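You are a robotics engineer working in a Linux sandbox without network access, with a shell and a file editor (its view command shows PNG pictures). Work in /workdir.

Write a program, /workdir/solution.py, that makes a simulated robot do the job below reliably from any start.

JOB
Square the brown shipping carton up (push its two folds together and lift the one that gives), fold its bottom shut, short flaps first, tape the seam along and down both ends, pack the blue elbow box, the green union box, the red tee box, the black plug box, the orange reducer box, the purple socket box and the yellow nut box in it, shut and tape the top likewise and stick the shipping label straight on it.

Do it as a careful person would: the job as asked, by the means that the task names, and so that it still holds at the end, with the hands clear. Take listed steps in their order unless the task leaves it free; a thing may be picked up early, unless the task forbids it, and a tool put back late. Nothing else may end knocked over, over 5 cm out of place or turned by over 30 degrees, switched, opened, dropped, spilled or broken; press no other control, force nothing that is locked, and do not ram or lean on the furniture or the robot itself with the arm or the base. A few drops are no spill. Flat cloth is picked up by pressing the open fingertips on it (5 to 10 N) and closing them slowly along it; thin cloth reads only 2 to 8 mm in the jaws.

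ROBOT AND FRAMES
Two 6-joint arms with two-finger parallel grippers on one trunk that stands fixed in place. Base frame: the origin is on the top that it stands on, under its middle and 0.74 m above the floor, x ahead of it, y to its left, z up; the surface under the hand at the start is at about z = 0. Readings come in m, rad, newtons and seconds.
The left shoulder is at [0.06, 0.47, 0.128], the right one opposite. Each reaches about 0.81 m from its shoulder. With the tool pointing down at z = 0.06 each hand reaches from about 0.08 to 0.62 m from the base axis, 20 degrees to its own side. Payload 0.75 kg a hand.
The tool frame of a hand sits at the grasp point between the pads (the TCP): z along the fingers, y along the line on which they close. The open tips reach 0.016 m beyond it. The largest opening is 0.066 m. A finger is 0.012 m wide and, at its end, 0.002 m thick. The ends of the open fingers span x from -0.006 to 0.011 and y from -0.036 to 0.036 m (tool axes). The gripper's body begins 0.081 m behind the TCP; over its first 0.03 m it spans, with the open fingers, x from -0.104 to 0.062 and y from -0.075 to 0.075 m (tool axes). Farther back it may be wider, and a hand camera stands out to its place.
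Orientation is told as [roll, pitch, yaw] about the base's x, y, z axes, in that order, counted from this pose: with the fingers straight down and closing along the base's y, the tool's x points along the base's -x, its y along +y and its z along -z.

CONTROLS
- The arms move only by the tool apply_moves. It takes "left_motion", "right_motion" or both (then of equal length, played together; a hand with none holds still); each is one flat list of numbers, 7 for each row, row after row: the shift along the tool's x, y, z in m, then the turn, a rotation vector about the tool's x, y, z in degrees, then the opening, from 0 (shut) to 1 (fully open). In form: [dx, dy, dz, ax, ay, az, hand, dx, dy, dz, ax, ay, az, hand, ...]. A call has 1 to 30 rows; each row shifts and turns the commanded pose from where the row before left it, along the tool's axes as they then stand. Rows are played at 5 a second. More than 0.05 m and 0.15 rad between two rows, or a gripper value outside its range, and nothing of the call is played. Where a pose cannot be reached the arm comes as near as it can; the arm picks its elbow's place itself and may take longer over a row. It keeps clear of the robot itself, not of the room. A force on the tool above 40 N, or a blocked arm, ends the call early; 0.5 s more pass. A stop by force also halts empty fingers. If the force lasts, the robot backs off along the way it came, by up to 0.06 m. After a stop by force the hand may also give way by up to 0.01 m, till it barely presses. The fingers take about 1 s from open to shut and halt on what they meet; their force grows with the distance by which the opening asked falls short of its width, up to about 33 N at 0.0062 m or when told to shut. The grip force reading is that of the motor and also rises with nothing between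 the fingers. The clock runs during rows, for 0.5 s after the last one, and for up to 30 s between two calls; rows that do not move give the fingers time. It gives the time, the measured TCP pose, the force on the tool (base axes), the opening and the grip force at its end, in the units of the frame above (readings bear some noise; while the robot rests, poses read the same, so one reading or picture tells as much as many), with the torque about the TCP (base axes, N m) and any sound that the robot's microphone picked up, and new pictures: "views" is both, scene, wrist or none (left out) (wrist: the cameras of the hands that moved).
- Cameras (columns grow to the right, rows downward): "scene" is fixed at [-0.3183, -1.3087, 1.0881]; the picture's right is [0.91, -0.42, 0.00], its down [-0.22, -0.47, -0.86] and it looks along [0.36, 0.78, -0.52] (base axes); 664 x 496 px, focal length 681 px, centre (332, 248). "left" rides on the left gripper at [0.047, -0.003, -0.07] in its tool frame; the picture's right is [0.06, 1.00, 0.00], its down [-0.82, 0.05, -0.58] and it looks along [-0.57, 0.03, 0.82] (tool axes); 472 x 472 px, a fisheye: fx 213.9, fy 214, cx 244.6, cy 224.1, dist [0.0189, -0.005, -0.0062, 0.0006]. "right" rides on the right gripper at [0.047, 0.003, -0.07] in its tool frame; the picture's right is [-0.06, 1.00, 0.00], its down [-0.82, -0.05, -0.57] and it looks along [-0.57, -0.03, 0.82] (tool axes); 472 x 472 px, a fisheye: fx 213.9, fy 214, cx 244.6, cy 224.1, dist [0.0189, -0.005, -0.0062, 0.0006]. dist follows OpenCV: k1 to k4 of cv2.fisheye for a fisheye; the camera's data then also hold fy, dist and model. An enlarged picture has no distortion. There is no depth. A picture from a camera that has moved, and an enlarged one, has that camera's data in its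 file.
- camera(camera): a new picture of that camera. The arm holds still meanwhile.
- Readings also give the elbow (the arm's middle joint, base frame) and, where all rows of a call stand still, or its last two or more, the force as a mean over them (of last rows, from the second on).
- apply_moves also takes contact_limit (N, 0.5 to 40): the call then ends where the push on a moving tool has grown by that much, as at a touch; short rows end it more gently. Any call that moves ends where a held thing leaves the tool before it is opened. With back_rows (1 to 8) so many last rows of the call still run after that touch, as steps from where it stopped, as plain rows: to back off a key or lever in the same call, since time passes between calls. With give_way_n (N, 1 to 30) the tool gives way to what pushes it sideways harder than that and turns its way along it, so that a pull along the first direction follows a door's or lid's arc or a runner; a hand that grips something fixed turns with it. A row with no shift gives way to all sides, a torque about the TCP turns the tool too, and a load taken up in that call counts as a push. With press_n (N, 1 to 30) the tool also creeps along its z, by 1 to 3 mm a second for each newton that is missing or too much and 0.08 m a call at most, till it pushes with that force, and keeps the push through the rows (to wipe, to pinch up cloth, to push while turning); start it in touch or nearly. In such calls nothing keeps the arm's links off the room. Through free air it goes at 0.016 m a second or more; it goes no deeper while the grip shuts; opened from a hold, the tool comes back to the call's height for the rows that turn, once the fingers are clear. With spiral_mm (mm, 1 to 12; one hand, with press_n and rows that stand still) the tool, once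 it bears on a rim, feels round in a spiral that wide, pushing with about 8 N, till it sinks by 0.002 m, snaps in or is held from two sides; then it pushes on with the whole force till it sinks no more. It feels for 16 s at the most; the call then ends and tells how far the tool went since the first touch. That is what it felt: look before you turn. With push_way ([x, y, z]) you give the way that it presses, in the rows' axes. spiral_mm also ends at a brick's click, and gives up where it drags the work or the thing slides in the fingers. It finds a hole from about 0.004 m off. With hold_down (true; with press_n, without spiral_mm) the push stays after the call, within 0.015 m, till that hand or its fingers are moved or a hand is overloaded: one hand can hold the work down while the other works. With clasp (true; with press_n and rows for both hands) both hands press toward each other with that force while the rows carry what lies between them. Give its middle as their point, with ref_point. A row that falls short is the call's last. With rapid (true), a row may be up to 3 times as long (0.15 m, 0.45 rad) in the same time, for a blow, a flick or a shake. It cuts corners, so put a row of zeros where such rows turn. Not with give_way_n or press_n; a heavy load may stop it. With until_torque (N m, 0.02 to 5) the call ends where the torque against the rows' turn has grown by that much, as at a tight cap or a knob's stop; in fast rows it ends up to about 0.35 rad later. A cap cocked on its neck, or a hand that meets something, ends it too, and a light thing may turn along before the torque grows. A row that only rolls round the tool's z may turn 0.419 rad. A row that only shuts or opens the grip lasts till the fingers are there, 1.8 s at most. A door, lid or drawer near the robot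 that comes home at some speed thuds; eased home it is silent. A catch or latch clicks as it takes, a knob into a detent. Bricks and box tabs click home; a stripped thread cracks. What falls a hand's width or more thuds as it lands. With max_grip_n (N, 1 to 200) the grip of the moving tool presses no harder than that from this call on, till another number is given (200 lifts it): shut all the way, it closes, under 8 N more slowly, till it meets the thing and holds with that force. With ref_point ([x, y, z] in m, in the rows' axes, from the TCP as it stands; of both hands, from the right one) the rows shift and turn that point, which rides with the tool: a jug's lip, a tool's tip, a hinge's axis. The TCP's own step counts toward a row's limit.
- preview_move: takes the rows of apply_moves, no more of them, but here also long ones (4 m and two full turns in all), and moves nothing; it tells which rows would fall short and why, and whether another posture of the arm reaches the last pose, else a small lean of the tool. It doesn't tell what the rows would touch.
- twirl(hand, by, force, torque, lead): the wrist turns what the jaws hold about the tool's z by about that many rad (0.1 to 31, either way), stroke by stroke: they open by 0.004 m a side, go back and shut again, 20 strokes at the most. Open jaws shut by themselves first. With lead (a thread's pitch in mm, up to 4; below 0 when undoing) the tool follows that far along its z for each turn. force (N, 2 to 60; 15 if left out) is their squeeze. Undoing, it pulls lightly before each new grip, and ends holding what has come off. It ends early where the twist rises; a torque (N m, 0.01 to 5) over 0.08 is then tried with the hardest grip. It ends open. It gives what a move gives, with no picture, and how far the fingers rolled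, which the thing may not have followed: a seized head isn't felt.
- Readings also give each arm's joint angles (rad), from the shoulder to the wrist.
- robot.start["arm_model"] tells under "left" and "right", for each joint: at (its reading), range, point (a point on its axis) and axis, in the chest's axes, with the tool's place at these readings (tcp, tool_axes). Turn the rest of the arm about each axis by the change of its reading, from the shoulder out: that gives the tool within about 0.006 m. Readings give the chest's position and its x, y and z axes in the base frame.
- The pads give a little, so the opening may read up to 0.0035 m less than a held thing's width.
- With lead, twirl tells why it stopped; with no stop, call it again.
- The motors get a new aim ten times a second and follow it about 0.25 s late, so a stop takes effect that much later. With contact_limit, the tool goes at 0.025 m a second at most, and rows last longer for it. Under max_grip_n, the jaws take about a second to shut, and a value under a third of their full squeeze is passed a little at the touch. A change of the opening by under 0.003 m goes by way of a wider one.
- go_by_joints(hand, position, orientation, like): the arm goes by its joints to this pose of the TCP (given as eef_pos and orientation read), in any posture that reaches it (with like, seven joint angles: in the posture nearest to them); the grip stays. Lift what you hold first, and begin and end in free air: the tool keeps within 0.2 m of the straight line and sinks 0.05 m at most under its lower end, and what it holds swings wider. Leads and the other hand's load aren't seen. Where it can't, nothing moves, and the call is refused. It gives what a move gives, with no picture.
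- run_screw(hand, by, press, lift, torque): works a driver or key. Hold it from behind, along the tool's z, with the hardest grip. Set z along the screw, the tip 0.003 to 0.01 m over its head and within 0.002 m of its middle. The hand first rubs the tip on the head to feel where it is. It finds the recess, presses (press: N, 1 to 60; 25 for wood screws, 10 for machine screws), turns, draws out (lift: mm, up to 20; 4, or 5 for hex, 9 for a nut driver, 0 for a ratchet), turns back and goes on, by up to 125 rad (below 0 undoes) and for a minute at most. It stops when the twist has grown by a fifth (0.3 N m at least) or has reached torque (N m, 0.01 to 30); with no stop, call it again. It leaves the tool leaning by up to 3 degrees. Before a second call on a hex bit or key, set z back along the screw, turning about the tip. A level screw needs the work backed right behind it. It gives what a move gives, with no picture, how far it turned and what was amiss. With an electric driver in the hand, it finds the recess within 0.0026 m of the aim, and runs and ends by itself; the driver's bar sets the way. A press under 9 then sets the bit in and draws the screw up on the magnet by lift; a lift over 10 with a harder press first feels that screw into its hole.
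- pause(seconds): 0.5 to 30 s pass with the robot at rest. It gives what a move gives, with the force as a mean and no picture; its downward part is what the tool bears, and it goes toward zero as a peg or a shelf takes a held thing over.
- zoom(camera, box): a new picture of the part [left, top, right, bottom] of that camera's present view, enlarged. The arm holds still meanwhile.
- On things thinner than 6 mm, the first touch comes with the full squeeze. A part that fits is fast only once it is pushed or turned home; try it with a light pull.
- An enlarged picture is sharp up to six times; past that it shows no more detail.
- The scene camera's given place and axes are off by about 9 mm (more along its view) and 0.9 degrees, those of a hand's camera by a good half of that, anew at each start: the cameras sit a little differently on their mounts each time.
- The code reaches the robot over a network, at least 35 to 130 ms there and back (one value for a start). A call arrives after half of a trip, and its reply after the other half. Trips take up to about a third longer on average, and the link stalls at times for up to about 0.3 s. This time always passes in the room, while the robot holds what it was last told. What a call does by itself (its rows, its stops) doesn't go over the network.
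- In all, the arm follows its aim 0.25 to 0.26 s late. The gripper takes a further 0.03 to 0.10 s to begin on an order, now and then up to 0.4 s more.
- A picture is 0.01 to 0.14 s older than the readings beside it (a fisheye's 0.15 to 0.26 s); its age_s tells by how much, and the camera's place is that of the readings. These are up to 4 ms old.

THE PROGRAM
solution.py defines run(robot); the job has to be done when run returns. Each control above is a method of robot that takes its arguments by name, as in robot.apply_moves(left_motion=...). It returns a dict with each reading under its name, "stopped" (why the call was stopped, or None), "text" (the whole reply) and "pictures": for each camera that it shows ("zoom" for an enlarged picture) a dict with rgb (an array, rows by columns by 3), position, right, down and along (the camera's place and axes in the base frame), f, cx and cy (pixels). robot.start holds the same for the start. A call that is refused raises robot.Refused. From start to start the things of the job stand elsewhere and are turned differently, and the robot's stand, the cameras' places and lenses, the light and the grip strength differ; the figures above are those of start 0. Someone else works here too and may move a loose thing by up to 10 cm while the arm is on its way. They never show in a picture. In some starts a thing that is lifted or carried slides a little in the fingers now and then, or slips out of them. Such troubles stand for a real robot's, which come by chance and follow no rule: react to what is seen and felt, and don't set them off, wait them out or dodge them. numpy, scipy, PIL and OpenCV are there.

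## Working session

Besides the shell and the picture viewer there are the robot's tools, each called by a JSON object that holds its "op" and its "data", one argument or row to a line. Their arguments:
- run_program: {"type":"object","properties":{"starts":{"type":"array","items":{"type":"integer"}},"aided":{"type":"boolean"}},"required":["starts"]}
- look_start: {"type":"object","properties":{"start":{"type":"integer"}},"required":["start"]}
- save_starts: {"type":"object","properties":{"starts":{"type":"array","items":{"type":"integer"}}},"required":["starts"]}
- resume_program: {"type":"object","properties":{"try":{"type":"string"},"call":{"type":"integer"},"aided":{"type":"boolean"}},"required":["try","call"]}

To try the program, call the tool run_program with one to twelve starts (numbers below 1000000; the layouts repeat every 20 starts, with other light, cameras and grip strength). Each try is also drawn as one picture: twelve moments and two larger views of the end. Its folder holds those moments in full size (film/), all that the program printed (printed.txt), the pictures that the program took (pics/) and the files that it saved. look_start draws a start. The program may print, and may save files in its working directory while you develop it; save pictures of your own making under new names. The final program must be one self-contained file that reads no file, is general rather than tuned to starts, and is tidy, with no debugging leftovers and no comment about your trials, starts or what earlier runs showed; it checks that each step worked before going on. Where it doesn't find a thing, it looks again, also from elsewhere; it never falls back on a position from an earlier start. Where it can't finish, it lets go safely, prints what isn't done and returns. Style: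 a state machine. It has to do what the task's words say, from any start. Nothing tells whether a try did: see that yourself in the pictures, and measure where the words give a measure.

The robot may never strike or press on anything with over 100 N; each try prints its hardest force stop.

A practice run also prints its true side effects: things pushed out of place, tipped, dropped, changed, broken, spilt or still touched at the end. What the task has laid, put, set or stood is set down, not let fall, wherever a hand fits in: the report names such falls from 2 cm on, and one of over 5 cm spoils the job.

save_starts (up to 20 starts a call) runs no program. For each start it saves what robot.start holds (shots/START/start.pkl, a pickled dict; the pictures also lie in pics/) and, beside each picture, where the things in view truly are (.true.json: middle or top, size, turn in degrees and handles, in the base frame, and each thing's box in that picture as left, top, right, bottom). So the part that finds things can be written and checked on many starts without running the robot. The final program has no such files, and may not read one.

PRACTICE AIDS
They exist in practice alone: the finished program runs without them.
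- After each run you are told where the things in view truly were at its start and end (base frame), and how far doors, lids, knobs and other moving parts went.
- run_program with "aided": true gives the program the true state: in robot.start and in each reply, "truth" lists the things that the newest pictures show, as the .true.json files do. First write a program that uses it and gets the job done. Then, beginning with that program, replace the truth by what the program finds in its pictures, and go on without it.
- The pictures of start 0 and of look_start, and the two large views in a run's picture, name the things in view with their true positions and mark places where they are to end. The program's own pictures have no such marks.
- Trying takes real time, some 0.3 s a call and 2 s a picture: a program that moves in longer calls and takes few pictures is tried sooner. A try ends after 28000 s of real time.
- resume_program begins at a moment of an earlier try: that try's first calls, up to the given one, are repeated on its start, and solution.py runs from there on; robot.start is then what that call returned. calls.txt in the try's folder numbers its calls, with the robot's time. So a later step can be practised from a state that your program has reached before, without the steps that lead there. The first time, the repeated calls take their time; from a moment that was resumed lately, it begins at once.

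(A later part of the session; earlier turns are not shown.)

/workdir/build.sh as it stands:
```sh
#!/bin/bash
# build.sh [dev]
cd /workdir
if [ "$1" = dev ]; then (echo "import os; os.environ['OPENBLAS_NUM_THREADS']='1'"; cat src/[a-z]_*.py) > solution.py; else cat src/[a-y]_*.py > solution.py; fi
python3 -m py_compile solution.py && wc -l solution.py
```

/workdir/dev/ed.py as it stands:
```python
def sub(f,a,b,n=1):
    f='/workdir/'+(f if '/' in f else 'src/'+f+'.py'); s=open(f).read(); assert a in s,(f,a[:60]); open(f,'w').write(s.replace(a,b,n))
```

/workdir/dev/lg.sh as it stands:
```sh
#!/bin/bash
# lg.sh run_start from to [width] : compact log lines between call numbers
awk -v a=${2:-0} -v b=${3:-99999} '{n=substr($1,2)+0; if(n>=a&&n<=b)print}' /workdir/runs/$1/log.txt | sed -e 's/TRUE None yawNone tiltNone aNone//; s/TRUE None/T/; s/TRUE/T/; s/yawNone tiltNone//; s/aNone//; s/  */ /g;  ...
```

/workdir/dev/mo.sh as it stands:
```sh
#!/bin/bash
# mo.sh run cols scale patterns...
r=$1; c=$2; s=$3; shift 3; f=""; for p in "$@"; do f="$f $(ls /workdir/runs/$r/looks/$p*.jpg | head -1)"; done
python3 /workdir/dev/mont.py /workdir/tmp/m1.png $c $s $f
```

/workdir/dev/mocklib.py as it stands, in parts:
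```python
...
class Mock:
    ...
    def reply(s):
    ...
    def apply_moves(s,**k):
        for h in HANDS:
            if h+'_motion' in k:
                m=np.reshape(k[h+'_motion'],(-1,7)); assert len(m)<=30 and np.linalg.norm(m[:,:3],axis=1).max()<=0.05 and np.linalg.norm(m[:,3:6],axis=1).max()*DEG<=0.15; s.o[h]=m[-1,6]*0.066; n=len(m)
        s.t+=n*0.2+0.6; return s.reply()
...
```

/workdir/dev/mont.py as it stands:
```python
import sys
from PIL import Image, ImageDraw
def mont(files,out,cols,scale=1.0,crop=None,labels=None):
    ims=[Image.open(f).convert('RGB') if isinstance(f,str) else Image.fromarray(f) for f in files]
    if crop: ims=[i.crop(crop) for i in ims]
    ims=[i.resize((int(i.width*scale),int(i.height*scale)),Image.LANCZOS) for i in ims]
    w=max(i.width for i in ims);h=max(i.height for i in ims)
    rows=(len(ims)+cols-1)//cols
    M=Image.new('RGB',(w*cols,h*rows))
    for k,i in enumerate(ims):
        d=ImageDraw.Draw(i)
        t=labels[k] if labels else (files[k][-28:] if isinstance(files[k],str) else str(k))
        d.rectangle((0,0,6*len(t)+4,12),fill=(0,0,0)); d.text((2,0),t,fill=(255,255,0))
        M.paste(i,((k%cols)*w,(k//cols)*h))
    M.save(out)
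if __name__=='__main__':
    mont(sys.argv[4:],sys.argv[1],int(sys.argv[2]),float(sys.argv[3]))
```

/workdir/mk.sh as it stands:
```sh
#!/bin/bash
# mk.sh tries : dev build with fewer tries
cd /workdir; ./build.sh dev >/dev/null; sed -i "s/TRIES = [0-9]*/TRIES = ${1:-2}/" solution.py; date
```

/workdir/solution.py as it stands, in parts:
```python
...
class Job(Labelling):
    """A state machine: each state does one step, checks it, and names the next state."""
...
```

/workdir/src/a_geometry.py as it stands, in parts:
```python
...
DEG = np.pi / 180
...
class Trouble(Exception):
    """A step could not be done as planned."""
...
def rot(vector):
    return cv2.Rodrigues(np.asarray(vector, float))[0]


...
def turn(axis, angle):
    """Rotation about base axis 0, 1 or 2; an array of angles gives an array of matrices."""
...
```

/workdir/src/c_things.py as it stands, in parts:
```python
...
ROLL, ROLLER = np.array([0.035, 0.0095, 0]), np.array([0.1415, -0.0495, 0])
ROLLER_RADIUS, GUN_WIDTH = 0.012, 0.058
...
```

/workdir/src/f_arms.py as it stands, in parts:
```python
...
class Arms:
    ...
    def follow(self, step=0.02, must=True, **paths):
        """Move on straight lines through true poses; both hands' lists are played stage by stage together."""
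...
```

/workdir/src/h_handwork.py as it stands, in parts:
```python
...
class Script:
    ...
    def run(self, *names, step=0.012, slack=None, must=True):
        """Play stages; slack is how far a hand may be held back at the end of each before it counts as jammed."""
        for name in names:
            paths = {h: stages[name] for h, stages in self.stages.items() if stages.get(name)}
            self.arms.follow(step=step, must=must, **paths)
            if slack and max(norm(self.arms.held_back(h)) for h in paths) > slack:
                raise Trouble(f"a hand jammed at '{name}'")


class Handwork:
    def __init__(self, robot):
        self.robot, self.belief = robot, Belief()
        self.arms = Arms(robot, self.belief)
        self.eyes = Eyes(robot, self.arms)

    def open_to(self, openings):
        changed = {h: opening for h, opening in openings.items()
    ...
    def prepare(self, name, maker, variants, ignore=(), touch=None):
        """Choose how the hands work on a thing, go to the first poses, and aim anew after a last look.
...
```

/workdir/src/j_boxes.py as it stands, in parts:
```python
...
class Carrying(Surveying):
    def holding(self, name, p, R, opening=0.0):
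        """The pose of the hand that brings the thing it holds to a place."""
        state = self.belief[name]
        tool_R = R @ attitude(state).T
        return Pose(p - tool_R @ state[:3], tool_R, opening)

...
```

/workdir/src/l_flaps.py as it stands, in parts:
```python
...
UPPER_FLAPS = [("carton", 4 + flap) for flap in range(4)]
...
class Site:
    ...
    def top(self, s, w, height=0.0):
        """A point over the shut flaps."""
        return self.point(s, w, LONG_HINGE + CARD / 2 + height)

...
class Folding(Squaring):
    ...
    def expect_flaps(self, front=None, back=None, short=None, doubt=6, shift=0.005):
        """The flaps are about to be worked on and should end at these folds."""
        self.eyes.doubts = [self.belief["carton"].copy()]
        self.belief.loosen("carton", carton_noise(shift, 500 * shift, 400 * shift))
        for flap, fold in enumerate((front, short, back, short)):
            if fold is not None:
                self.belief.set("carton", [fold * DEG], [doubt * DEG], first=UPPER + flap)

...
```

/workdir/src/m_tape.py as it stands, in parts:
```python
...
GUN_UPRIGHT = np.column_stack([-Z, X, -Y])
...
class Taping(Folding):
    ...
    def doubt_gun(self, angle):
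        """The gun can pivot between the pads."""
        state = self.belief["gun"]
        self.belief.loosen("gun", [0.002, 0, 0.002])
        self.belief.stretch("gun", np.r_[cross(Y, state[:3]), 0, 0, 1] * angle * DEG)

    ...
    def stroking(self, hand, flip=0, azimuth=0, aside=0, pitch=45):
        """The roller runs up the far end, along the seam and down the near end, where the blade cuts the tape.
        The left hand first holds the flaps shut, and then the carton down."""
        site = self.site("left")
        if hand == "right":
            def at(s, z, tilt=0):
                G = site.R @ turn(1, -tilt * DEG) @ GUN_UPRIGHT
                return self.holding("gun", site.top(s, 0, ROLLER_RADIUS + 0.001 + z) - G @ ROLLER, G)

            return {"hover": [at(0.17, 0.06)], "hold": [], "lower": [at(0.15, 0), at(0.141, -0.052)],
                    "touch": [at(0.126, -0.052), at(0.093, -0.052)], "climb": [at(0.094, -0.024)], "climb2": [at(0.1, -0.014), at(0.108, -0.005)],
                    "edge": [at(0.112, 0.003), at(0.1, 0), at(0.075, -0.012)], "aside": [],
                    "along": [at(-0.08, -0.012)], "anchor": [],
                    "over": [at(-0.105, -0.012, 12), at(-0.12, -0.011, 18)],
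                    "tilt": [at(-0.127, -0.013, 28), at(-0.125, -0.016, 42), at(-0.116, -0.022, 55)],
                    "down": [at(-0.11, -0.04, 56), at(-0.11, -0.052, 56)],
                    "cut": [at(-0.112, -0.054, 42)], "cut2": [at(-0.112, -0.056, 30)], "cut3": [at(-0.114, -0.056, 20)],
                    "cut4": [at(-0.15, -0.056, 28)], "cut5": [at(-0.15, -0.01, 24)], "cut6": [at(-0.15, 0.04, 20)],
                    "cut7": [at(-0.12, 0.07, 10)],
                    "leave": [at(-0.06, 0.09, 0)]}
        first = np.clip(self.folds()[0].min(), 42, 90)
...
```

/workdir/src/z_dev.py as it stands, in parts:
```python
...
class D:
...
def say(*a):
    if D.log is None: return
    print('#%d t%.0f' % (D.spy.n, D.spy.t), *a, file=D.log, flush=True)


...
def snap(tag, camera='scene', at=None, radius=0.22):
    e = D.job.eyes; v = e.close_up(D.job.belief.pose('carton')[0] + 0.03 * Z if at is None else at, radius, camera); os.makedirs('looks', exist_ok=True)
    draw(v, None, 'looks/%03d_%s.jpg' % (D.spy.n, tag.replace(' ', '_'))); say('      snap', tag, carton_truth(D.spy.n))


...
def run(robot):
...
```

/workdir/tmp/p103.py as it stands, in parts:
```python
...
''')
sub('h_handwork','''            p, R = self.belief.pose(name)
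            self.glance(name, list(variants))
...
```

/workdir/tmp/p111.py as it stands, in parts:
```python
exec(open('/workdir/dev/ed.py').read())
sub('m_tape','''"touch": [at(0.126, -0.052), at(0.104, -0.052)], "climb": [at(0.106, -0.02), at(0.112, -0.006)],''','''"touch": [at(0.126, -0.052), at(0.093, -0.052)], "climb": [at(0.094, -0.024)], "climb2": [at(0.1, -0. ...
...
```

```bash
cd /workdir; dev/lg.sh 069_start7 239 999 200
```

```text
#239 t441 ===== tape cpu 4 pics 0 real 3
#239 t441 go l 0.96 [0, 0, -50, 45] q[-1.1 0.4 0.9 0.1 1.3 -0.2] r 0.92 [] q[0.6 -0.1 1.9 -0.1 -0.7 0.1]
#246 t462 look rls 0.5s car 311/333 gun 109/172[-1,0,2] 
#246 t462 carton [352 -10 126] [-52 0 0] sk88 up[52 88 52 87] | T [353 -10 127] yaw-52.0 tilt90 a88 bB53 fB53 lB89 rB89
#247 t466 hold roller[166 15 56] rot[4 1 0] l[0 -1 11] w41 T [352 -10 126] yaw-52.0 tilt90 a87 bB90 fB90 lB90 rB90
#248 t468 lower roller[140 -2 -47] rot[0 1 0] r[1 0 -6] w22 T [352 -10 126] yaw-52.0 tilt90 a87 bB90 fB90 lB90 rB90
#249 t470 touch roller[126 3 -46] rot[1 -7 -2] r[6 -6 -2] w23 T [352 -10 126] yaw-52.0 tilt90 a87 bB90 fB90 lB90 rB90
#250 t471 climb roller[126 3 -21] rot[1 -8 -2] r[5 -4 -4] w23 T [352 -10 126] yaw-52.0 tilt90 a87 bB90 fB90 lB90 rB90
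#251 t473 lower roller[142 1 -47] rot[1 -1 0] r[0 0 -4] w22 T [352 -10 126] yaw-52.0 tilt90 a87 bB90 fB90 lB90 rB90
#252 t475 hover roller[171 7 67] rot[2 0 -1] l[-1 0 -1] w66 r[3 -1 -1] w22 T [352 -10 127] yaw-52.0 tilt90 a88 bB53 fB53 lB89 rB89
#252 t475 TROUBLE tape:2612 < do_tape:2913 :: the tape did not take on the far end
#252 t475 ===== tape cpu 6 pics 3 real 74
#252 t475 go l 0.99 q[-1. -0.1 1.4 -0. 1.3 0. ]
#255 t477 look ls 2.6s car 357/375 gun 62/89[0,0,3] 
#255 t477 carton [351 -9 126] [-52 0 0] sk88 up[51 87 52 89] | T [352 -10 127] yaw-52.0 tilt90 a88 bB53 fB53 lB89
#255 t477 go l 0.99 [0, 0, -50, 45] q[-1.1 0.4 0.9 0.1 1.3 -0.1] r 1.00 [] q[0.6 -0.1 1.8 -0.1 -0.5 0.1]
#259 t482 look rls 0.5s car 317/339 gun 114/167[0,1,2] 
#259 t482 carton [351 -9 126] [-52 0 0] sk88 up[52 87 52 89] | T [352 -10 127] yaw-52.0 tilt90 a88 bB53 fB53 lB89 rB89
#260 t486 hold roller[173 6 72] rot[2 0 -1] l[-1 -1 12] w41 T [352 -10 126] yaw-52.0 tilt90 a88 bB90 fB90 lB90 rB90
#261 t488 lower roller[141 -3 -46] rot[0 0 0] r[1 -1 -5] w22 T [352 -10 126] yaw-52.0 tilt90 a88 bB90 fB90 lB90 rB90
#262 t490 touch roller[128 1 -47] rot[1 -8 -2] r[5 -5 -2] w23 T [352 -10 126] yaw-52.0 tilt90 a88 bB90 fB90 lB90 rB90
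#263 t491 climb roller[126 3 -21] rot[1 -8 -1] r[4 -3 -4] w23 T [352 -10 126] yaw-52.0 tilt90 a88 bB90 fB90 lB90 rB90
#264 t494 lower roller[138 2 -48] rot[1 0 0] r[0 1 -5] w22 T [352 -10 126] yaw-52.0 tilt90 a88 bB90 fB90 lB90 rB90
#265 t496 hover roller[168 7 66] rot[2 0 -1] l[-2 -1 0] w66 r[1 1 -2] w22 T [350 -10 127] yaw-52.0 tilt90 a88 bB53 fB53 lB88 rB89
#265 t496 TROUBLE tape:2612 < do_tape:2913 :: the tape did not take on the far end
#265 t496 END cpu 10 pics 8 real 139 {'tape (bottom)': 2}
```

```bash
cd /workdir; sed -n 1,60p dev/cartlib.py | cut -c1-220; head -c 1500 runs/045_start4/log.txt; ls runs/038_start4; grep -h "rip\|s1[0-9][0-9]" runs/038_start4/log.txt | cut -c1-250 | head
```

```text
import os,copy
from scipy.optimize import least_squares
PRE='brown shipping carton'
def corners(a):
    d=np.array([np.cos(a),0,np.sin(a)]); A=np.array([-0.11,0,0.002]); B=-A*[1,0,-1]
    return A,B,B+0.15*d,A+0.15*d
def cmodel(a):
    A,B,C,Dd=corners(a); v=np.array([0,1.,0]); M={}
    for n,(p,q,h) in dict(front=(A,B,.0505),right=(B,C,.047),back=(C,Dd,.0505),left=(Dd,A,.047)).items():
        t=unit(q-p); out=np.array([t[2],0,-t[0]]); m=(p+q)/2+0.002*out
        M[f' {n} top flap','pivot']=m+h*v; M[f' {n} bottom flap','pivot']=m-h*v; M[f' {n} wall','centre']=m
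    M['','centre']=np.zeros(3); M[' inside','top']=np.array([0,-0.044,0.077])
    M[' right wall','pivot']=B; M[' left wall','pivot']=Dd; M[' back wall','pivot']=C
    return M
class Carton:
    def __init__(s,b): s.b=b; s.R=None; s.a=2*D; s.flap={}
    def true(s,look=None):
        T=s.b.truth(s.b.r.camera(camera=look)) if look else s.b.truth()
        for n,t in T.items():
            if n.endswith('wall'): s.a=(180-t['now'] if 'back' in n else t['now'])*D
            if n.endswith('flap'): s.flap[n[22:-5]]=t['now']
        M=cmodel(s.a); L=[(m,np.array(T[PRE+n][k])) for (n,k),m in M.items() if PRE+n in T]
        if s.R is None: s.R=Rz(T[PRE]['yaw']*D); s.p=np.array(T[PRE]['centre'])
        if len(L)<2: return s
        X,Y=np.array([l[0] for l in L]),np.array([l[1] for l in L])
        def res(w):
            R=rv(w[:3])@s.R; e=[*((X@R.T+w[3:]-Y).ravel()/0.0007),*w[:3]]
            if PRE in T: c=T[PRE]; e+=[(np.degrees(np.arccos(np.clip(R[2,2],-1,1)))-c['tilt'])/0.5*(c['tilt']>3),np.hypot(R[0,0],R[1,0])*np.sin(np.arctan2(R[1,0],R[0,0])-c['yaw']*D)/0.006]
            return e
        r=least_squares(res,np.r_[0,0,0,s.p]); s.R=rv(r.x[:3])@s.R; s.p=r.x[3:]; s.fit=(len(L),round(float(np.abs(r.fun).max()),1)); return s
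    def w(s,P): return s.p+s.R@P
    def cs(s): return [s.w(c) for c in corners(s.a)]
    def mid(s): return np.mean(s.cs(),0)
    def log(s,tag='',look=None):
        s.true(look); b=s.b; T=b.truth()
        b.say(tag,'#%d'%b.r._n,'mid',(s.mid()*1000).round().astype(int),'u%.0f/%.0f'%(np.degrees(np.arctan2(s.R[1,0],s.R[0,0])),np.degrees(np.arcsin(s.R[2,0]))),'v',s.R[:,1].round(2),'a%.0f'%(s.a/D),' '.join('%s%s%d'%(n[
def save(b,c,name,**more):
    n=b.r._n+getattr(b,'base',0); more['n']=n-1; pickle.dump((b.cmd,b.des,b.q,b.way,b.sc,{k:v for k,v in c.__dict__.items() if k!='b'},more),open(name+'.pkl','wb')); b.say('SAVED',name,n-1)
def load(b,c,path):
    b.cmd,b.des,b.q,b.way,b.sc,d,more=pickle.load(open('/workdir/runs/'+path+'.pkl','rb')); c.__dict__.update(d); b.base=more.get('n',29); return more
FLIP=np.diag([-1.,-1,1])
def best(h,poses):
    out=[]
    for F in (np.eye(3),FLIP):
        for w in (0,1):
            q=ik(h,poses[0][0],poses[0][1]@F)
            if q is None: continue
            if w: q=ik(h,poses[0][0],poses[0][1]@F,q+[0,0,0,np.pi*(1 if q[3]<0 else -1),-2*q[4],np.pi*(1 if q[5]<0 else -1)])
            q0=q; m=9
            for p,R in poses:
                n=ik(h,p,R@F,q)
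                if n is None or np.abs(n-q).max()>1.5: m=-9; break
                q=n; m=min(m,margin(q),abs(q[4])+0.1)
            out.append((m,F,q0))
    return max(out,key=lambda t:t[0])
def aim(az,pitch): return np.array([np.cos(az*D)*np.cos(pitch*D),np.sin(az*D)*np.cos(pitch*D),-np.sin(pitch*D)])
def square(b,c):
    c.true('scene'); u=c.R[:,0]*[1,1,0]; A,B,C,_=[p*[1,1,0] for p in c.cs()]
    RL,RR=tipR(u,35*D,-u),tipR(-u,35*D,-u)
    b.mv(left=[(None,None,0)],right=[(None,None,0)])
 #2 mid [312 -25 127] u-50/-0 v [ 0.  0. -1.] a90 bB51 fB51 lB87 rB87 | l[ 2  2 -2] F[-15  12  -8] r[0 0 0] F[ 1  1 -9] 
pick q [-0.063   0.2086  2.0882  0.0261  1.2805 -2.99  ] [-2.5333  0.311  -5.4734]
jgo right 36 [0.   0.01 0.01 0.01 0.   0.  ] 
[ 0.5507 -0.1623  1.975  -0.2141 -0.694   0.2296]
held #14 mid [309 -28 126] u-50/0 v [-0. -0. -1.] a90 bB89 fB88 lB89 rB89 | l[-1 -3 12] F[ 2 -4 14] r[ 0  1 -6] F[ 9  7 -4] 
hover #14 [309. -28. 126.] u-50 [88.6, 89.3] ('s191 w21 z249', array([ 5.,  5., -1.])) r [-0.  1. -6.] w21.8 l [-1. -3. 12.] [] []
(0.15, -0.052, 0) #15 [309. -28. 126.] u-50 [89.5, 90.0] ('s150 w4 z134', array([-1.,  1.,  0.])) r [ 2. -1. -4.] w21.8 l [-1. -3. 11.] [] []
SAVED pre 77
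(0.104, -0.052, 0) #16 [309. -28. 126.] u-50 [89.6, 90.1] ('s126 w5 z136', array([-1., -4., -2.])) r [ 6. -4. -1.] w21.9 l [-1. -3. 11.] ['heard: rip'] []
(0.106, -0.02, 0) #17 [309. -28. 126.] u-50 [89.7, 90.1] ('s126 w5 z165', array([-1., -4., -1.])) r [ 6. -3. -3.] w21.9 l [-1. -3. 11.] ['heard: rip'] []
(0.112, -0.006, 0) #18 [309. -28. 126.] u-50 [89.7, 90.1] ('s116 w4 z185', array([-0.,  0.,  0.])) r [ 3. -1. -1.] w21.9 l [-1. -3. 10.] [] []
(0.075, -0.012, 0) #19 [309. -27. 126.] u-50 [90.2, 90.3] ('s76 w5 z190', array([ 1.,  1., -0.])) r [ 1. -5. 12.] w21.7 l [-2. -3. 10.] ['heard: rip'] []
(-0.08, -0.012, 0) #24 [309. -27. 126.] u-50 [90.3, 90.3] ('s-83 w6 z191', array([-0.,  1., -0.])) r [ 1. -4. 13.] w21.7 l [ 2.  1. -0.] ['heard: rip, rip, rip'] []
anchor #26 mid [30calls.txt
film
film.png
log.txt
mid.pkl
pics
pre.pkl
printed.txt
solution.py
(0.15, 0.13, 10) #4 [310. -27. 126.] u-49 [89.4, 90.3] ('s146 w-8 z116', array([-3., -9.,  1.])) r [-0.  3. -6.] w21.5 l [-1. -4. 13.] [] []
(0.128, 0.13, 10) #5 [310. -27. 126.] u-49 [89.5, 90.3] ('s127 w-3 z123', array([ -1., -10.,  -0.])) r [ 0. -0. -7.] w21.5 l [-1. -4. 13.] [] []
(0.115, 0.13, 10) #6 [310. -27. 126.] u-49 [89.5, 90.3] ('s126 w-3 z123', array([ -1., -12.,  -1.])) r [ 4. -4. -6.] w21.5 l [-1. -4. 13.] [] []
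(0.115, 0.165, 10) #9 [310. -27. 127.] u-49 [89.6, 90.3] ('s128 w1 z156', array([ -1., -13.,  -1.])) r [ 5.  0. -9.] w21.5 l [-1. -4. 13.] [] []
(0.09, 0.18, 10) #11 [308. -24. 129.] u-49 [89.7, 90.3] ('s126 w2 z178', array([ -0., -18.,  -2.])) r [ 7. -5. -3.] w22.6 l [-1. -4. 14.] ['heard: rip'] []
(0.0, 0.178, 0) #13 [302. -17. 136.] u-49 [89.8, 90.3] ('s123 w7 z180', array([  1., -28.,  -2.])) r [13. -8. -3.] w28.2 l [-2. -4. 16.] ['heard: rip'] []
(-0.02, 0.24, 0) #16 [299. -17. 126.] u-51 [89.9, 90.3] ('s-13 w6 z225', array([1., 1., 1.])) r [ 0.  1. -7.] w21.8 l [-2. -4. 13.] ['heard: rip, snap'] []
```

```bash
cd /workdir; cat > dev/extra.py <<'E'
def xtape(self):
    arms = self.arms
    self.doubt_gun(8)
    script = self.prepare("carton", self.stroking, self.STROKES, UPPER_FLAPS)
    self.expect_flaps(90, 90, 89, doubt=1, shift=0.006)
    script.run("hold", step=0.01, slack=0.02)
    script.run("lower", step=0.02, slack=0.015)
    site = self.site("left")
    def at(s, z, tilt=0):
        G = site.R @ turn(1, -tilt * DEG) @ GUN_UPRIGHT
        return self.holding("gun", site.top(s, 0, ROLLER_RADIUS + 0.001 + z) - G @ ROLLER, G)
    arms.heard = ""
    def go(*P):
        D.stage = str(P[-1]); arms.follow(step=0.008, right=[at(*p) for p in P]); say('      ', arms.reply['right_grasp_force'], arms.reply['right_contact_force'], arms.reply['right_ft_torque'])
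    go((0.13, -0.052))
    for s in (0.104, 0.092, 0.08, 0.068, 0.056):
        go((s, -0.052))
        if 'rip' in arms.heard: break
    go((s, -0.03)); snap('wall')
    go((0.112, -0.006), (0.112, 0.003), (0.1, 0), (0.085, -0.012)); go((0.07, -0.012)); snap('top')
    return
Job.tape = xtape
Job.do_return_gun = lambda s: 'done'
E
./mk.sh 1
```

```text
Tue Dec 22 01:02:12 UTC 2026
```

{"op": "resume_program", "data": {
  "try": "067_start7",
  "call": 239,
  "aided": true
}}

```text
start 7: the program ran to its end; ended at 475 s after 18 calls; force stops 0; side effects: order carton back bottom is still touched; order carton front bottom is still touched; oc gun is still touched; picture: runs/070_start7/film.png
truly, at the start (base frame, m): brown shipping carton middle [0.316, 0.112, 0.002], turned -82.0 degrees; blue elbow box middle [0.144, 0.215, 0.018], turned -134.0 degrees; brown shipping carton inside top [0.272, 0.105, 0.079], turned -82.0 degrees; green union box middle [0.438, 0.267, 0.018], turned -160.0 degrees; red tee box middle [0.499, 0.354, 0.018], turned 154.0 degrees; black plug box middle [0.404, 0.491, 0.018], turned 49.0 degrees; orange reducer box middle [0.1, 0.298, 0.018], turned -158.0 degrees; purple socket box middle [0.275, 0.377, 0.018], turned 20.0 degrees; yellow nut box middle [0.305, 0.284, 0.018], turned -18.0 degrees; shipping label middle [0.214, -0.229, 0.075], turned -85.0 degrees; red tape gun middle [0.377, -0.402, 0.029], turned 4.0 degrees; label feeder middle [0.24, -0.227, 0.038], turned -85.0 degrees; brown shipping carton left wall middle [0.312, 0.146, 0.008], turned to 2.0 degrees (shut 90.0, open 0.0); brown shipping carton left bottom flap middle [0.228, 0.135, 0.008], turned to 0.0 degrees (shut 90.0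, open 0.0); brown shipping carton left top flap middle [0.396, 0.158, 0.008], turned to 0.0 degrees (shut 90.0, open 0.0); brown shipping carton front bottom flap middle [0.229, 0.099, 0.002], turned to 0.0 degrees (shut 90.0, open 0.0)
truly, at the end (base frame, m): brown shipping carton middle [0.291, -0.055, 0.126], turned -52.0 degrees; blue elbow box middle [0.084, 0.176, 0.018], turned -59.0 degrees; brown shipping carton inside top [0.351, -0.007, 0.171], turned -52.0 degrees; green union box middle [0.446, 0.282, 0.018], turned 150.0 degrees; red tee box middle [0.499, 0.354, 0.018], turned 154.0 degrees; black plug box middle [0.404, 0.491, 0.018], turned 49.0 degrees; orange reducer box middle [0.1, 0.298, 0.018], turned -158.0 degrees; purple socket box middle [0.275, 0.377, 0.018], turned 20.0 degrees; yellow nut box middle [0.372, 0.339, 0.018], turned 1.0 degrees; shipping label middle [0.214, -0.229, 0.075], turned -85.0 degrees; brown shipping carton back bottom flap middle [0.385, 0.011, 0.177], turned to 90.1 degrees (shut 90.0, open 0.0); brown shipping carton front bottom flap middle [0.32, -0.031, 0.177], turned to 90.1 degrees (shut 90.0, open 0.0); brown shipping carton left bottom flap middle [0.306, 0.047, 0.173], turned to 89.8 degrees (shut 90.0, open 0.0); brown shipping carton right bottom flap middle [0.4, -0.067, 0.173], turned to 89.8 degrees (shut 90.0, open 0.0); red tape gun middle [0.444, -0.119, 0.315], turned -36.0 degrees; brown shipping carton back wall middle [0.415, 0.035, 0.126], turned to 92.6 degrees (shut 90.0, open 0.0)
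truly, parts that move: brown shipping carton left wall turns from 90 (shut) to 0 (open) degrees: 2 at the start, 2 to 87.5 on the way, 87.5 at the end; brown shipping carton left bottom flap turns from 90 (shut) to 0 (open) degrees: 0 at the start, 0 to 89.8 on the way, 89.8 at the end; brown shipping carton left top flap turns from 90 (shut) to 0 (open) degrees: 0 at the start, 0 to 0 on the way, 0 at the end; brown shipping carton front bottom flap turns from 90 (shut) to 0 (open) degrees: 0 at the start, 0 to 90.1 on the way, 90.1 at the end; brown shipping carton back bottom flap turns from 90 (shut) to 0 (open) degrees: 52.8 at the start, 52.8 to 90.1 on the way, 90.1 at the end; brown shipping carton back wall turns from 90 (shut) to 0 (open) degrees: 92.5 at the start, 92.5 to 92.6 on the way, 92.6 at the end; brown shipping carton right bottom flap turns from 90 (shut) to 0 (open) degrees: 88.7 at the start, 88.7 to 89.8 on the way, 89.8 at the end
```

```bash
cd /workdir; dev/lg.sh 070_start7 246 999 200
```

```text
#246 t460 look rls 0.4s car 311/339 gun 113/172[0,1,2] 
#246 t460 carton [352 -10 126] [-52 0 0] sk88 up[52 88 52 86] | T [353 -10 127] yaw-52.0 tilt90 a88 bB53 fB53 lB89 rB89
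#247 t463 hold roller[166 15 57] rot[4 1 0] l[0 -1 11] w40 T [352 -10 126] yaw-52.0 tilt90 a87 bB90 fB90 lB90 rB90
#248 t465 lower roller[139 -1 -47] rot[0 1 0] r[1 0 -6] w22 T [352 -10 126] yaw-52.0 tilt90 a87 bB90 fB90 lB90 rB90
#249 t466 (0.13, -0.052) roller[128 -2 -48] rot[0 0 0] r[0 0 -7] w22 T [352 -10 126] yaw-52.0 tilt90 a87 bB90 fB90 lB90 rB90
#249 t466 26.9 [-4.8, -5.7, 0.2] [-0.23, 0.3, 0.05]
#250 t468 (0.104, -0.052) roller[126 2 -47] rot[1 -4 -2] r[6 -5 -3] w22 T [352 -10 126] yaw-52.0 tilt90 a87 bB90 fB90 lB90 rB90
#250 t468 26.6 [-5.6, -12.2, -2.9] [-0.75, -0.04, 0.1]
#251 t469 (0.092, -0.052) roller[127 2 -48] rot[1 -8 -2] r[6 -5 -3] w23 T [352 -10 126] yaw-52.0 tilt90 a87 bB90 fB90 lB90 rB90
#251 t469 27.4 [-4.8, -12.8, -3.1] [-0.81, -0.07, 0.06]
#252 t470 apply_moves heard: rip
#252 t470 (0.08, -0.052) roller[127 3 -49] rot[1 -11 -2] r[6 -5 -4] w24 T [352 -10 126] yaw-52.0 tilt90 a87 bB90 fB90 lB90 rB90
#252 t470 27.2 [-4.5, -14.2, -3.5] [-0.85, -0.18, 0.13]
#253 t471 apply_moves heard: rip
#253 t471 (0.08, -0.03) roller[127 8 -28] rot[2 -12 -2] r[6 -2 -4] w24 T [352 -10 126] yaw-52.0 tilt90 a87 bB90 fB90 lB90 rB90
#253 t471 27.5 [3.1, -2.0, -14.4] [-0.38, -0.65, -0.01]
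#254 t471 snap wall T [352 -10 126] yaw-52.0 tilt90 a87 bB90 fB90 lB90 rB90
#255 t474 apply_moves heard: rip
#255 t474 (0.085, -0.012) roller[127 12 -14] rot[4 -10 -2] r[6 -6 -6] w24 T [353 -10 126] yaw-52.0 tilt90 a87 bB90 fB90 lB90 rB90
#255 t474 26.9 [3.5, -3.2, 2.7] [-0.79, -0.1, 0.07]
#256 t475 (0.07, -0.012) roller[127 14 -12] rot[4 -13 -2] r[8 -5 -4] w24 T [353 -10 126] yaw-52.0 tilt90 a87 bB90 fB90 lB90 rB90
#256 t475 26.9 [-5.1, -13.6, -5.2] [-0.87, -0.13, 0.11]
#257 t475 snap top T [353 -10 126] yaw-52.0 tilt90 a87 bB90 fB90 lB90 rB90
#257 t475 ===== return_gun cpu 2 pics 5 real 98
#257 t475 END cpu 2 pics 5 real 98 {}
```

```bash
cd /workdir; dev/mo.sh 067_start7 3 1.2 230_r 230_s 234_r; cp tmp/m1.png tmp/m2.png; dev/mo.sh 070_start7 2 1.2 254 257
```

```text
(no output)
```

View /workdir/tmp/m2.png

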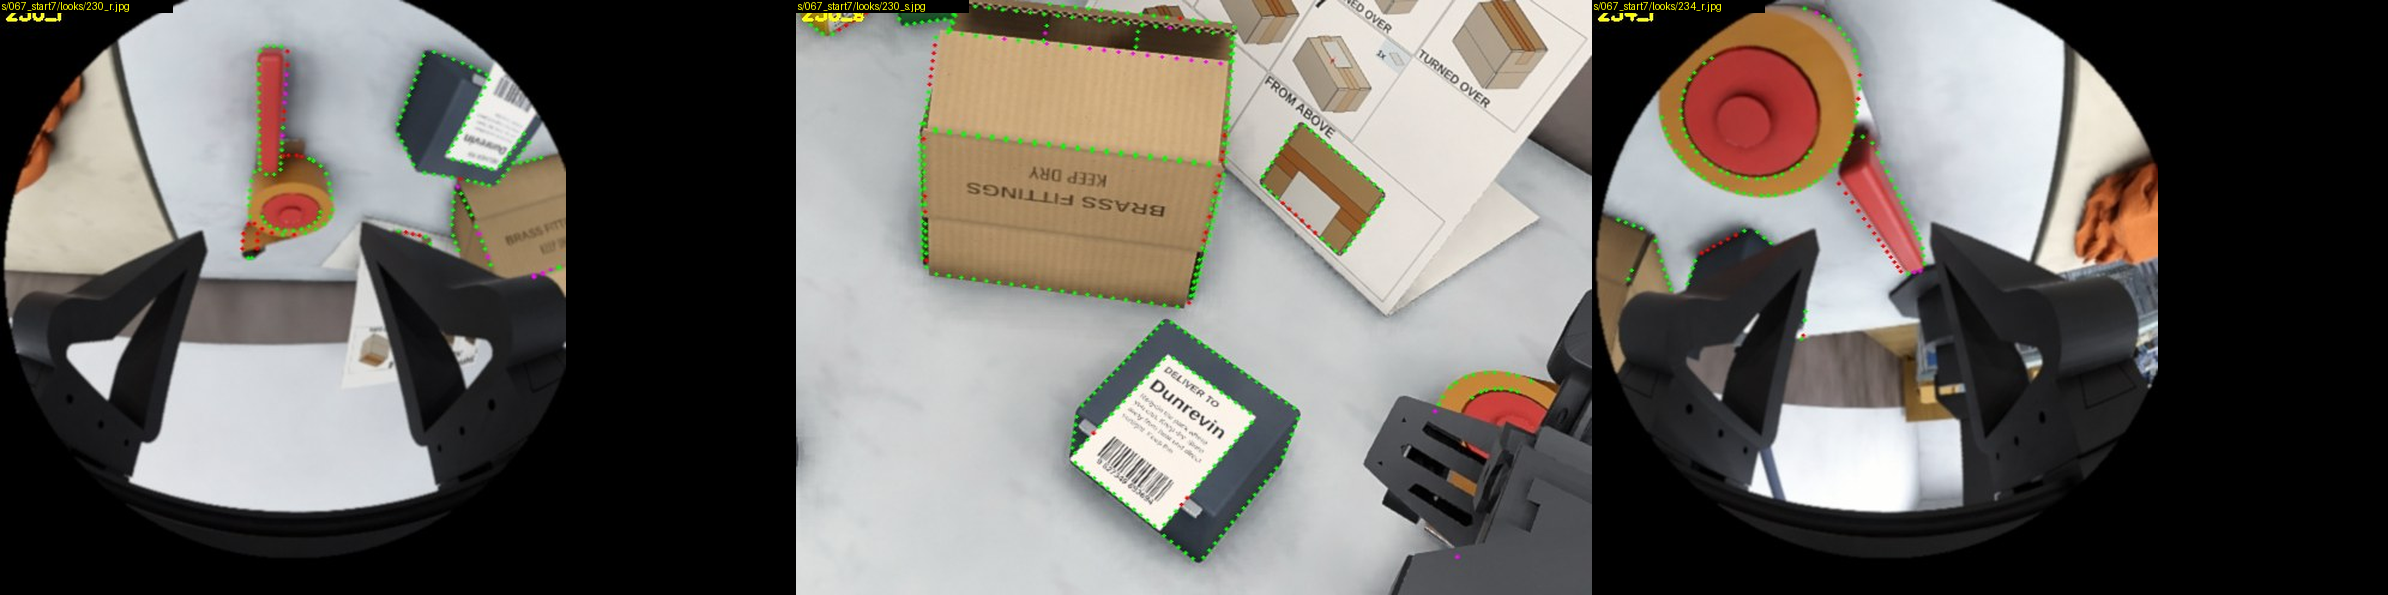

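View /workdir/tmp/m1.png

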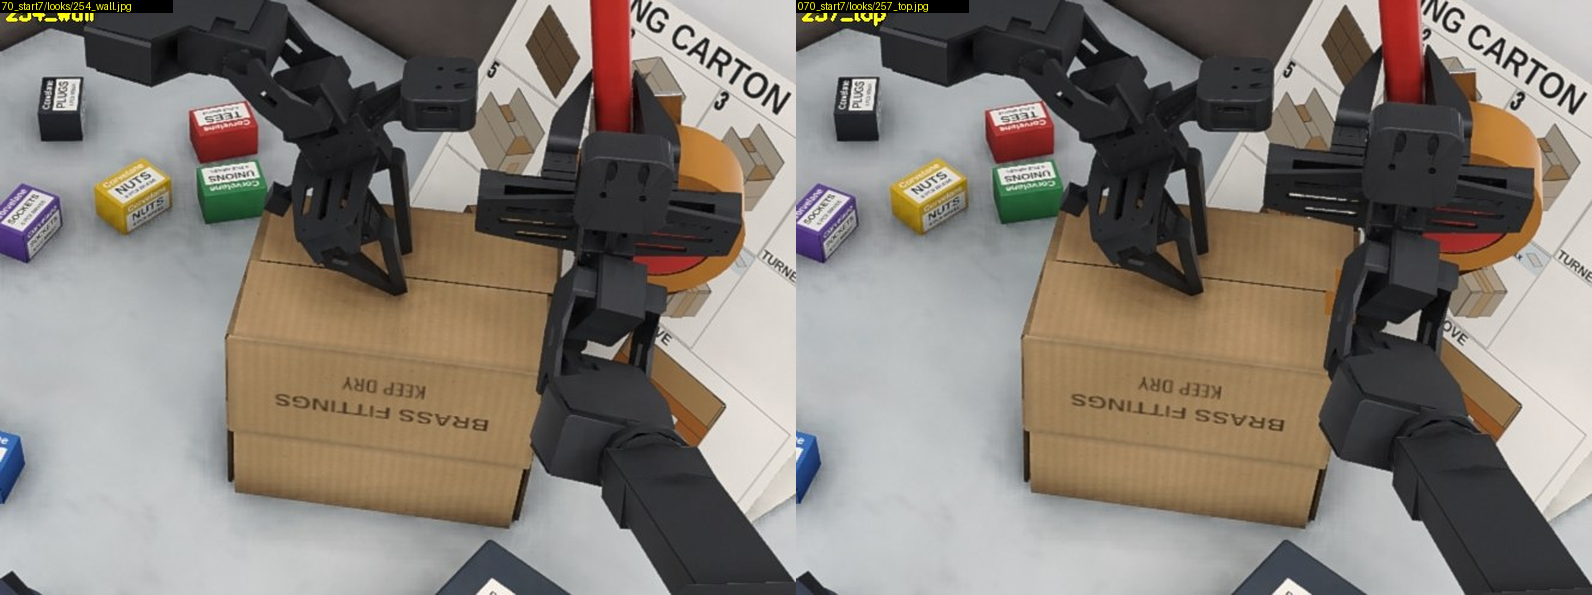

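```bash
cd /workdir; ls runs/045_start4/pics runs/046_start4/pics runs/047_start4/pics | grep -v json | tr '\n' ' '; ls runs/046_start4/film | head -20 | tr '\n' ' '
```

```text
runs/045_start4/pics: 083_scene.png 084_scene.png 098_scene.png 104_zoom.png 112_scene.png  runs/046_start4/pics: 113_scene.png 114_scene.png 134_left.png 135_zoom.png 140_zoom.png 141_scene.png  runs/047_start4/pics: 143_scene.png 144_scene.png 150_scene.png 153_scene.png 155_scene.png 157_scene.png 159_scene.png 162_scene.png 00_149s.png 01_159s.png 02_169s.png 03_179s.png 04_190s.png 05_198s.png 06_199s.png 07_210s.png 08_222s.png 09_235s.png 10_246s.png 11_246s.png 
```

```bash
cd /workdir; python3 dev/mont.py tmp/m1.png 3 0.9 runs/045_start4/pics/104_zoom.png runs/046_start4/pics/135_zoom.png runs/046_start4/pics/140_zoom.png
```

```text
(no output)
```

View /workdir/tmp/m1.png

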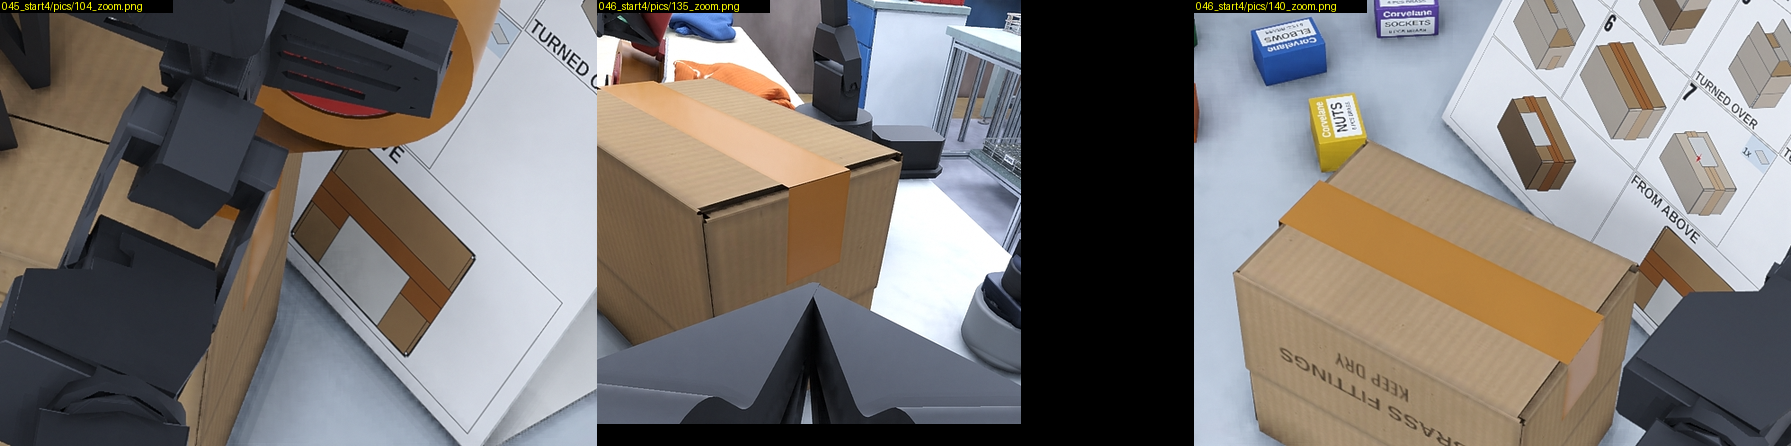

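```bash
cd /workdir; cat > tmp/p112.py <<'E'
exec(open('/workdir/dev/ed.py').read())
sub('m_tape','''            return {"hover": [at(0.17, 0.06)], "hold": [], "lower": [at(0.15, 0), at(0.141, -0.052)],
                    "touch": [at(0.126, -0.052), at(0.093, -0.052)], "climb": [at(0.094, -0.024)], "climb2": [at(0.1, -0.014), at(0.108, -0.005)],
                    "edge": [at(0.112, 0.003), at(0.1, 0), at(0.075, -0.012)], "aside": [],
''','''            touch = at(0.12, -0.045, 8)
            return {"hover": [at(0.17, 0.06)], "hold": [], "lower": [at(0.15, 0, 4), at(0.141, -0.045, 8)], "touch": [touch],
                    "stick": [touch._replace(R=rot(site.R[:, 1] * twist * DEG) @ touch.R) for twist in (6, 10, 14, 18, 22)],
                    "climb": [touch, at(0.124, -0.01, 4), at(0.118, 0.014)],
                    "edge": [at(0.097, 0.012), at(0.092, -0.01), at(0.075, -0.012)], "aside": [],
''')
sub('m_tape','''        arms.heard = ""
        script.run("touch", "climb", step=0.008)
        if "rip" not in arms.heard:
            script.run("lower", "hover", step=0.016)
            raise Trouble("the tape did not take on the far end")
        script.run("climb2", "edge", step=0.008)
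''','''        script.run("touch", step=0.008)
        if not script.run_until("stick", "rip"):
            script.run("touch", "lower", "hover", step=0.016)
            raise Trouble("the tape did not take on the far end")
        script.run("climb", "edge", step=0.008)
''')
sub('m_tape','''        script.run("lower", step=0.02, slack=0.015)
''','''        script.run("lower", step=0.02, slack=0.015)
        arms.heard = ""
''')
sub('h_handwork','''                raise Trouble(f"a hand jammed at '{name}'")
''','''                raise Trouble(f"a hand jammed at '{name}'")

    def run_until(self, name, sound, step=0.012):
        """Play one hand's stage, pose by pose, till a sound has been heard. Tells whether it has."""
        for hand, stages in self.stages.items():
            for pose in stages.get(name, ()):
                if sound not in self.arms.heard:
                    self.arms.follow(step=step, **{hand: [pose]})
        return sound in self.arms.heard
''')
E
python3 tmp/p112.py; cat > dev/extra.py <<'E'
def weak(job, *a, **k):
    job.robot.apply_moves(right_motion=[0]*7*2, max_grip_n=21, views='none'); D.weak = 1
_st = Taping.tape
def xt(self): weak(self); return _st(self)
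Job.tape = xt
E
./mk.sh 2; grep -h "grasp\|grip" runs/066_start*/log.txt | head -8 | cut -c1-150
```

```text
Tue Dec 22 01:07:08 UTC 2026
#59 t130 G gripped pivot 0 grip [-53 -17   0] flat 1.00 fit (0, 0) true tilt 0/0 force 28.1 w 23.1
#61 t135 G roll pivot -0 grip [-55 -14  -1] flat 0.54 fit (123, 77) true tilt 57/57 force 28.0 w 22.0
#63 t137 G lift pivot -0 grip [-56 -14  -1] flat 0.54 fit (128, 88) true tilt 56/57 force 28.5 w 22.0
#65 t146 G   +8s pivot 0 grip [-56 -14  -1] flat 0.55 fit (123, 85) true tilt 56/57 force 28.0 w 22.0
#67 t147 G f0.85 pivot 0 grip [-56 -14  -1] flat 0.66 fit (0, 0) true tilt 50/48 force 28.2 w 21.7
#69 t157 G   +8s pivot 9 grip [-54 -14   1] flat 0.65 fit (103, 63) true tilt 49/49 force 28.1 w 21.8
#71 t158 G f0.70 pivot 10 grip [-54 -14   1] flat 0.75 fit (102, 59) true tilt 41/41 force 27.8 w 21.8
#73 t167 G   +8s pivot 11 grip [-57 -13  -2] flat 0.75 fit (98, 64) true tilt 42/42 force 28.5 w 21.8
```

{"op": "resume_program", "data": {
  "try": "067_start7",
  "call": 239,
  "aided": true
}}

```text
start 7: the program ran to its end; ended at 583 s after 68 calls; force stops 0; side effects: none; picture: runs/071_start7/film.png
truly, at the start (base frame, m): brown shipping carton middle [0.316, 0.112, 0.002], turned -82.0 degrees; blue elbow box middle [0.144, 0.215, 0.018], turned -134.0 degrees; brown shipping carton inside top [0.272, 0.105, 0.079], turned -82.0 degrees; green union box middle [0.438, 0.267, 0.018], turned -160.0 degrees; red tee box middle [0.499, 0.354, 0.018], turned 154.0 degrees; black plug box middle [0.404, 0.491, 0.018], turned 49.0 degrees; orange reducer box middle [0.1, 0.298, 0.018], turned -158.0 degrees; purple socket box middle [0.275, 0.377, 0.018], turned 20.0 degrees; yellow nut box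 middle [0.305, 0.284, 0.018], turned -18.0 degrees; shipping label middle [0.214, -0.229, 0.075], turned -85.0 degrees; red tape gun middle [0.377, -0.402, 0.029], turned 4.0 degrees; label feeder middle [0.24, -0.227, 0.038], turned -85.0 degrees; brown shipping carton left wall middle [0.312, 0.146, 0.008], turned to 2.0 degrees (shut 90.0, open 0.0); brown shipping carton left bottom flap middle [0.228, 0.135, 0.008], turned to 0.0 degrees (shut 90.0, open 0.0); brown shipping carton left top flap middle [0.396, 0.158, 0.008], turned to 0.0 degrees (shut 90.0, open 0.0); brown shipping carton front bottom flap middle [0.229, 0.099, 0.002], turned to 0.0 degrees (shut 90.0, open 0.0)
truly, at the end (base frame, m): brown shipping carton middle [0.398, 0.031, 0.052], turned -66.0 degrees; blue elbow box middle [0.084, 0.176, 0.018], turned -59.0 degrees; green union box middle [0.446, 0.282, 0.018], turned 150.0 degrees; red tee box middle [0.499, 0.354, 0.018], turned 154.0 degrees; black plug box middle [0.404, 0.491, 0.018], turned 49.0 degrees; orange reducer box middle [0.1, 0.298, 0.018], turned -158.0 degrees; purple socket box middle [0.275, 0.377, 0.018], turned 20.0 degrees; yellow nut box middle [0.372, 0.339, 0.018], turned 1.0 degrees; shipping label middle [0.214, -0.229, 0.075], turned -85.0 degrees; brown shipping carton left top flap middle [0.283, 0.098, 0.138], turned to 0.0 degrees (shut 90.0, open 0.0); brown shipping carton back top flap middle [0.261, -0.038, 0.142], turned to -0.3 degrees (shut 90.0, open 0.0); brown shipping carton right top flap middle [0.376, -0.105, 0.138], turned to 0.0 degrees (shut 90.0, open 0.0); brown shipping carton front top flap middle [0.397, 0.031, 0.141], turned to 1.4 degrees (shut 90.0, open 0.0); brown shipping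 carton left wall middle [0.283, 0.098, 0.053], turned to 87.4 degrees (shut 90.0, open 0.0); brown shipping carton back wall middle [0.261, -0.038, 0.053], turned to 92.6 degrees (shut 90.0, open 0.0); brown shipping carton right wall middle [0.375, -0.105, 0.053], turned to 87.4 degrees (shut 90.0, open 0.0)
truly, parts that move: brown shipping carton left wall turns from 90 (shut) to 0 (open) degrees: 2 at the start, 2 to 87.5 on the way, 87.4 at the end; brown shipping carton left bottom flap turns from 90 (shut) to 0 (open) degrees: 0 at the start, 0 to 90 on the way, 89.7 at the end; brown shipping carton left top flap turns from 90 (shut) to 0 (open) degrees: 0 at the start, 0 to 0 on the way, 0 at the end; brown shipping carton front bottom flap turns from 90 (shut) to 0 (open) degrees: 0 at the start, 0 to 90.3 on the way, 89.9 at the end; brown shipping carton back bottom flap turns from 90 (shut) to 0 (open) degrees: 52.8 at the start, 52.8 to 90.3 on the way, 89.9 at the end; brown shipping carton back wall turns from 90 (shut) to 0 (open) degrees: 92.5 at the start, 92.5 to 92.6 on the way, 92.6 at the end; brown shipping carton right bottom flap turns from 90 (shut) to 0 (open) degrees: 88.7 at the start, 88.7 to 90 on the way, 89.7 at the end; brown shipping carton right wall turns from 90 (shut) to 0 (open) degrees: 87.4 at the start, 87.4 to 87.4 on the way, 87.4 at the end
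```

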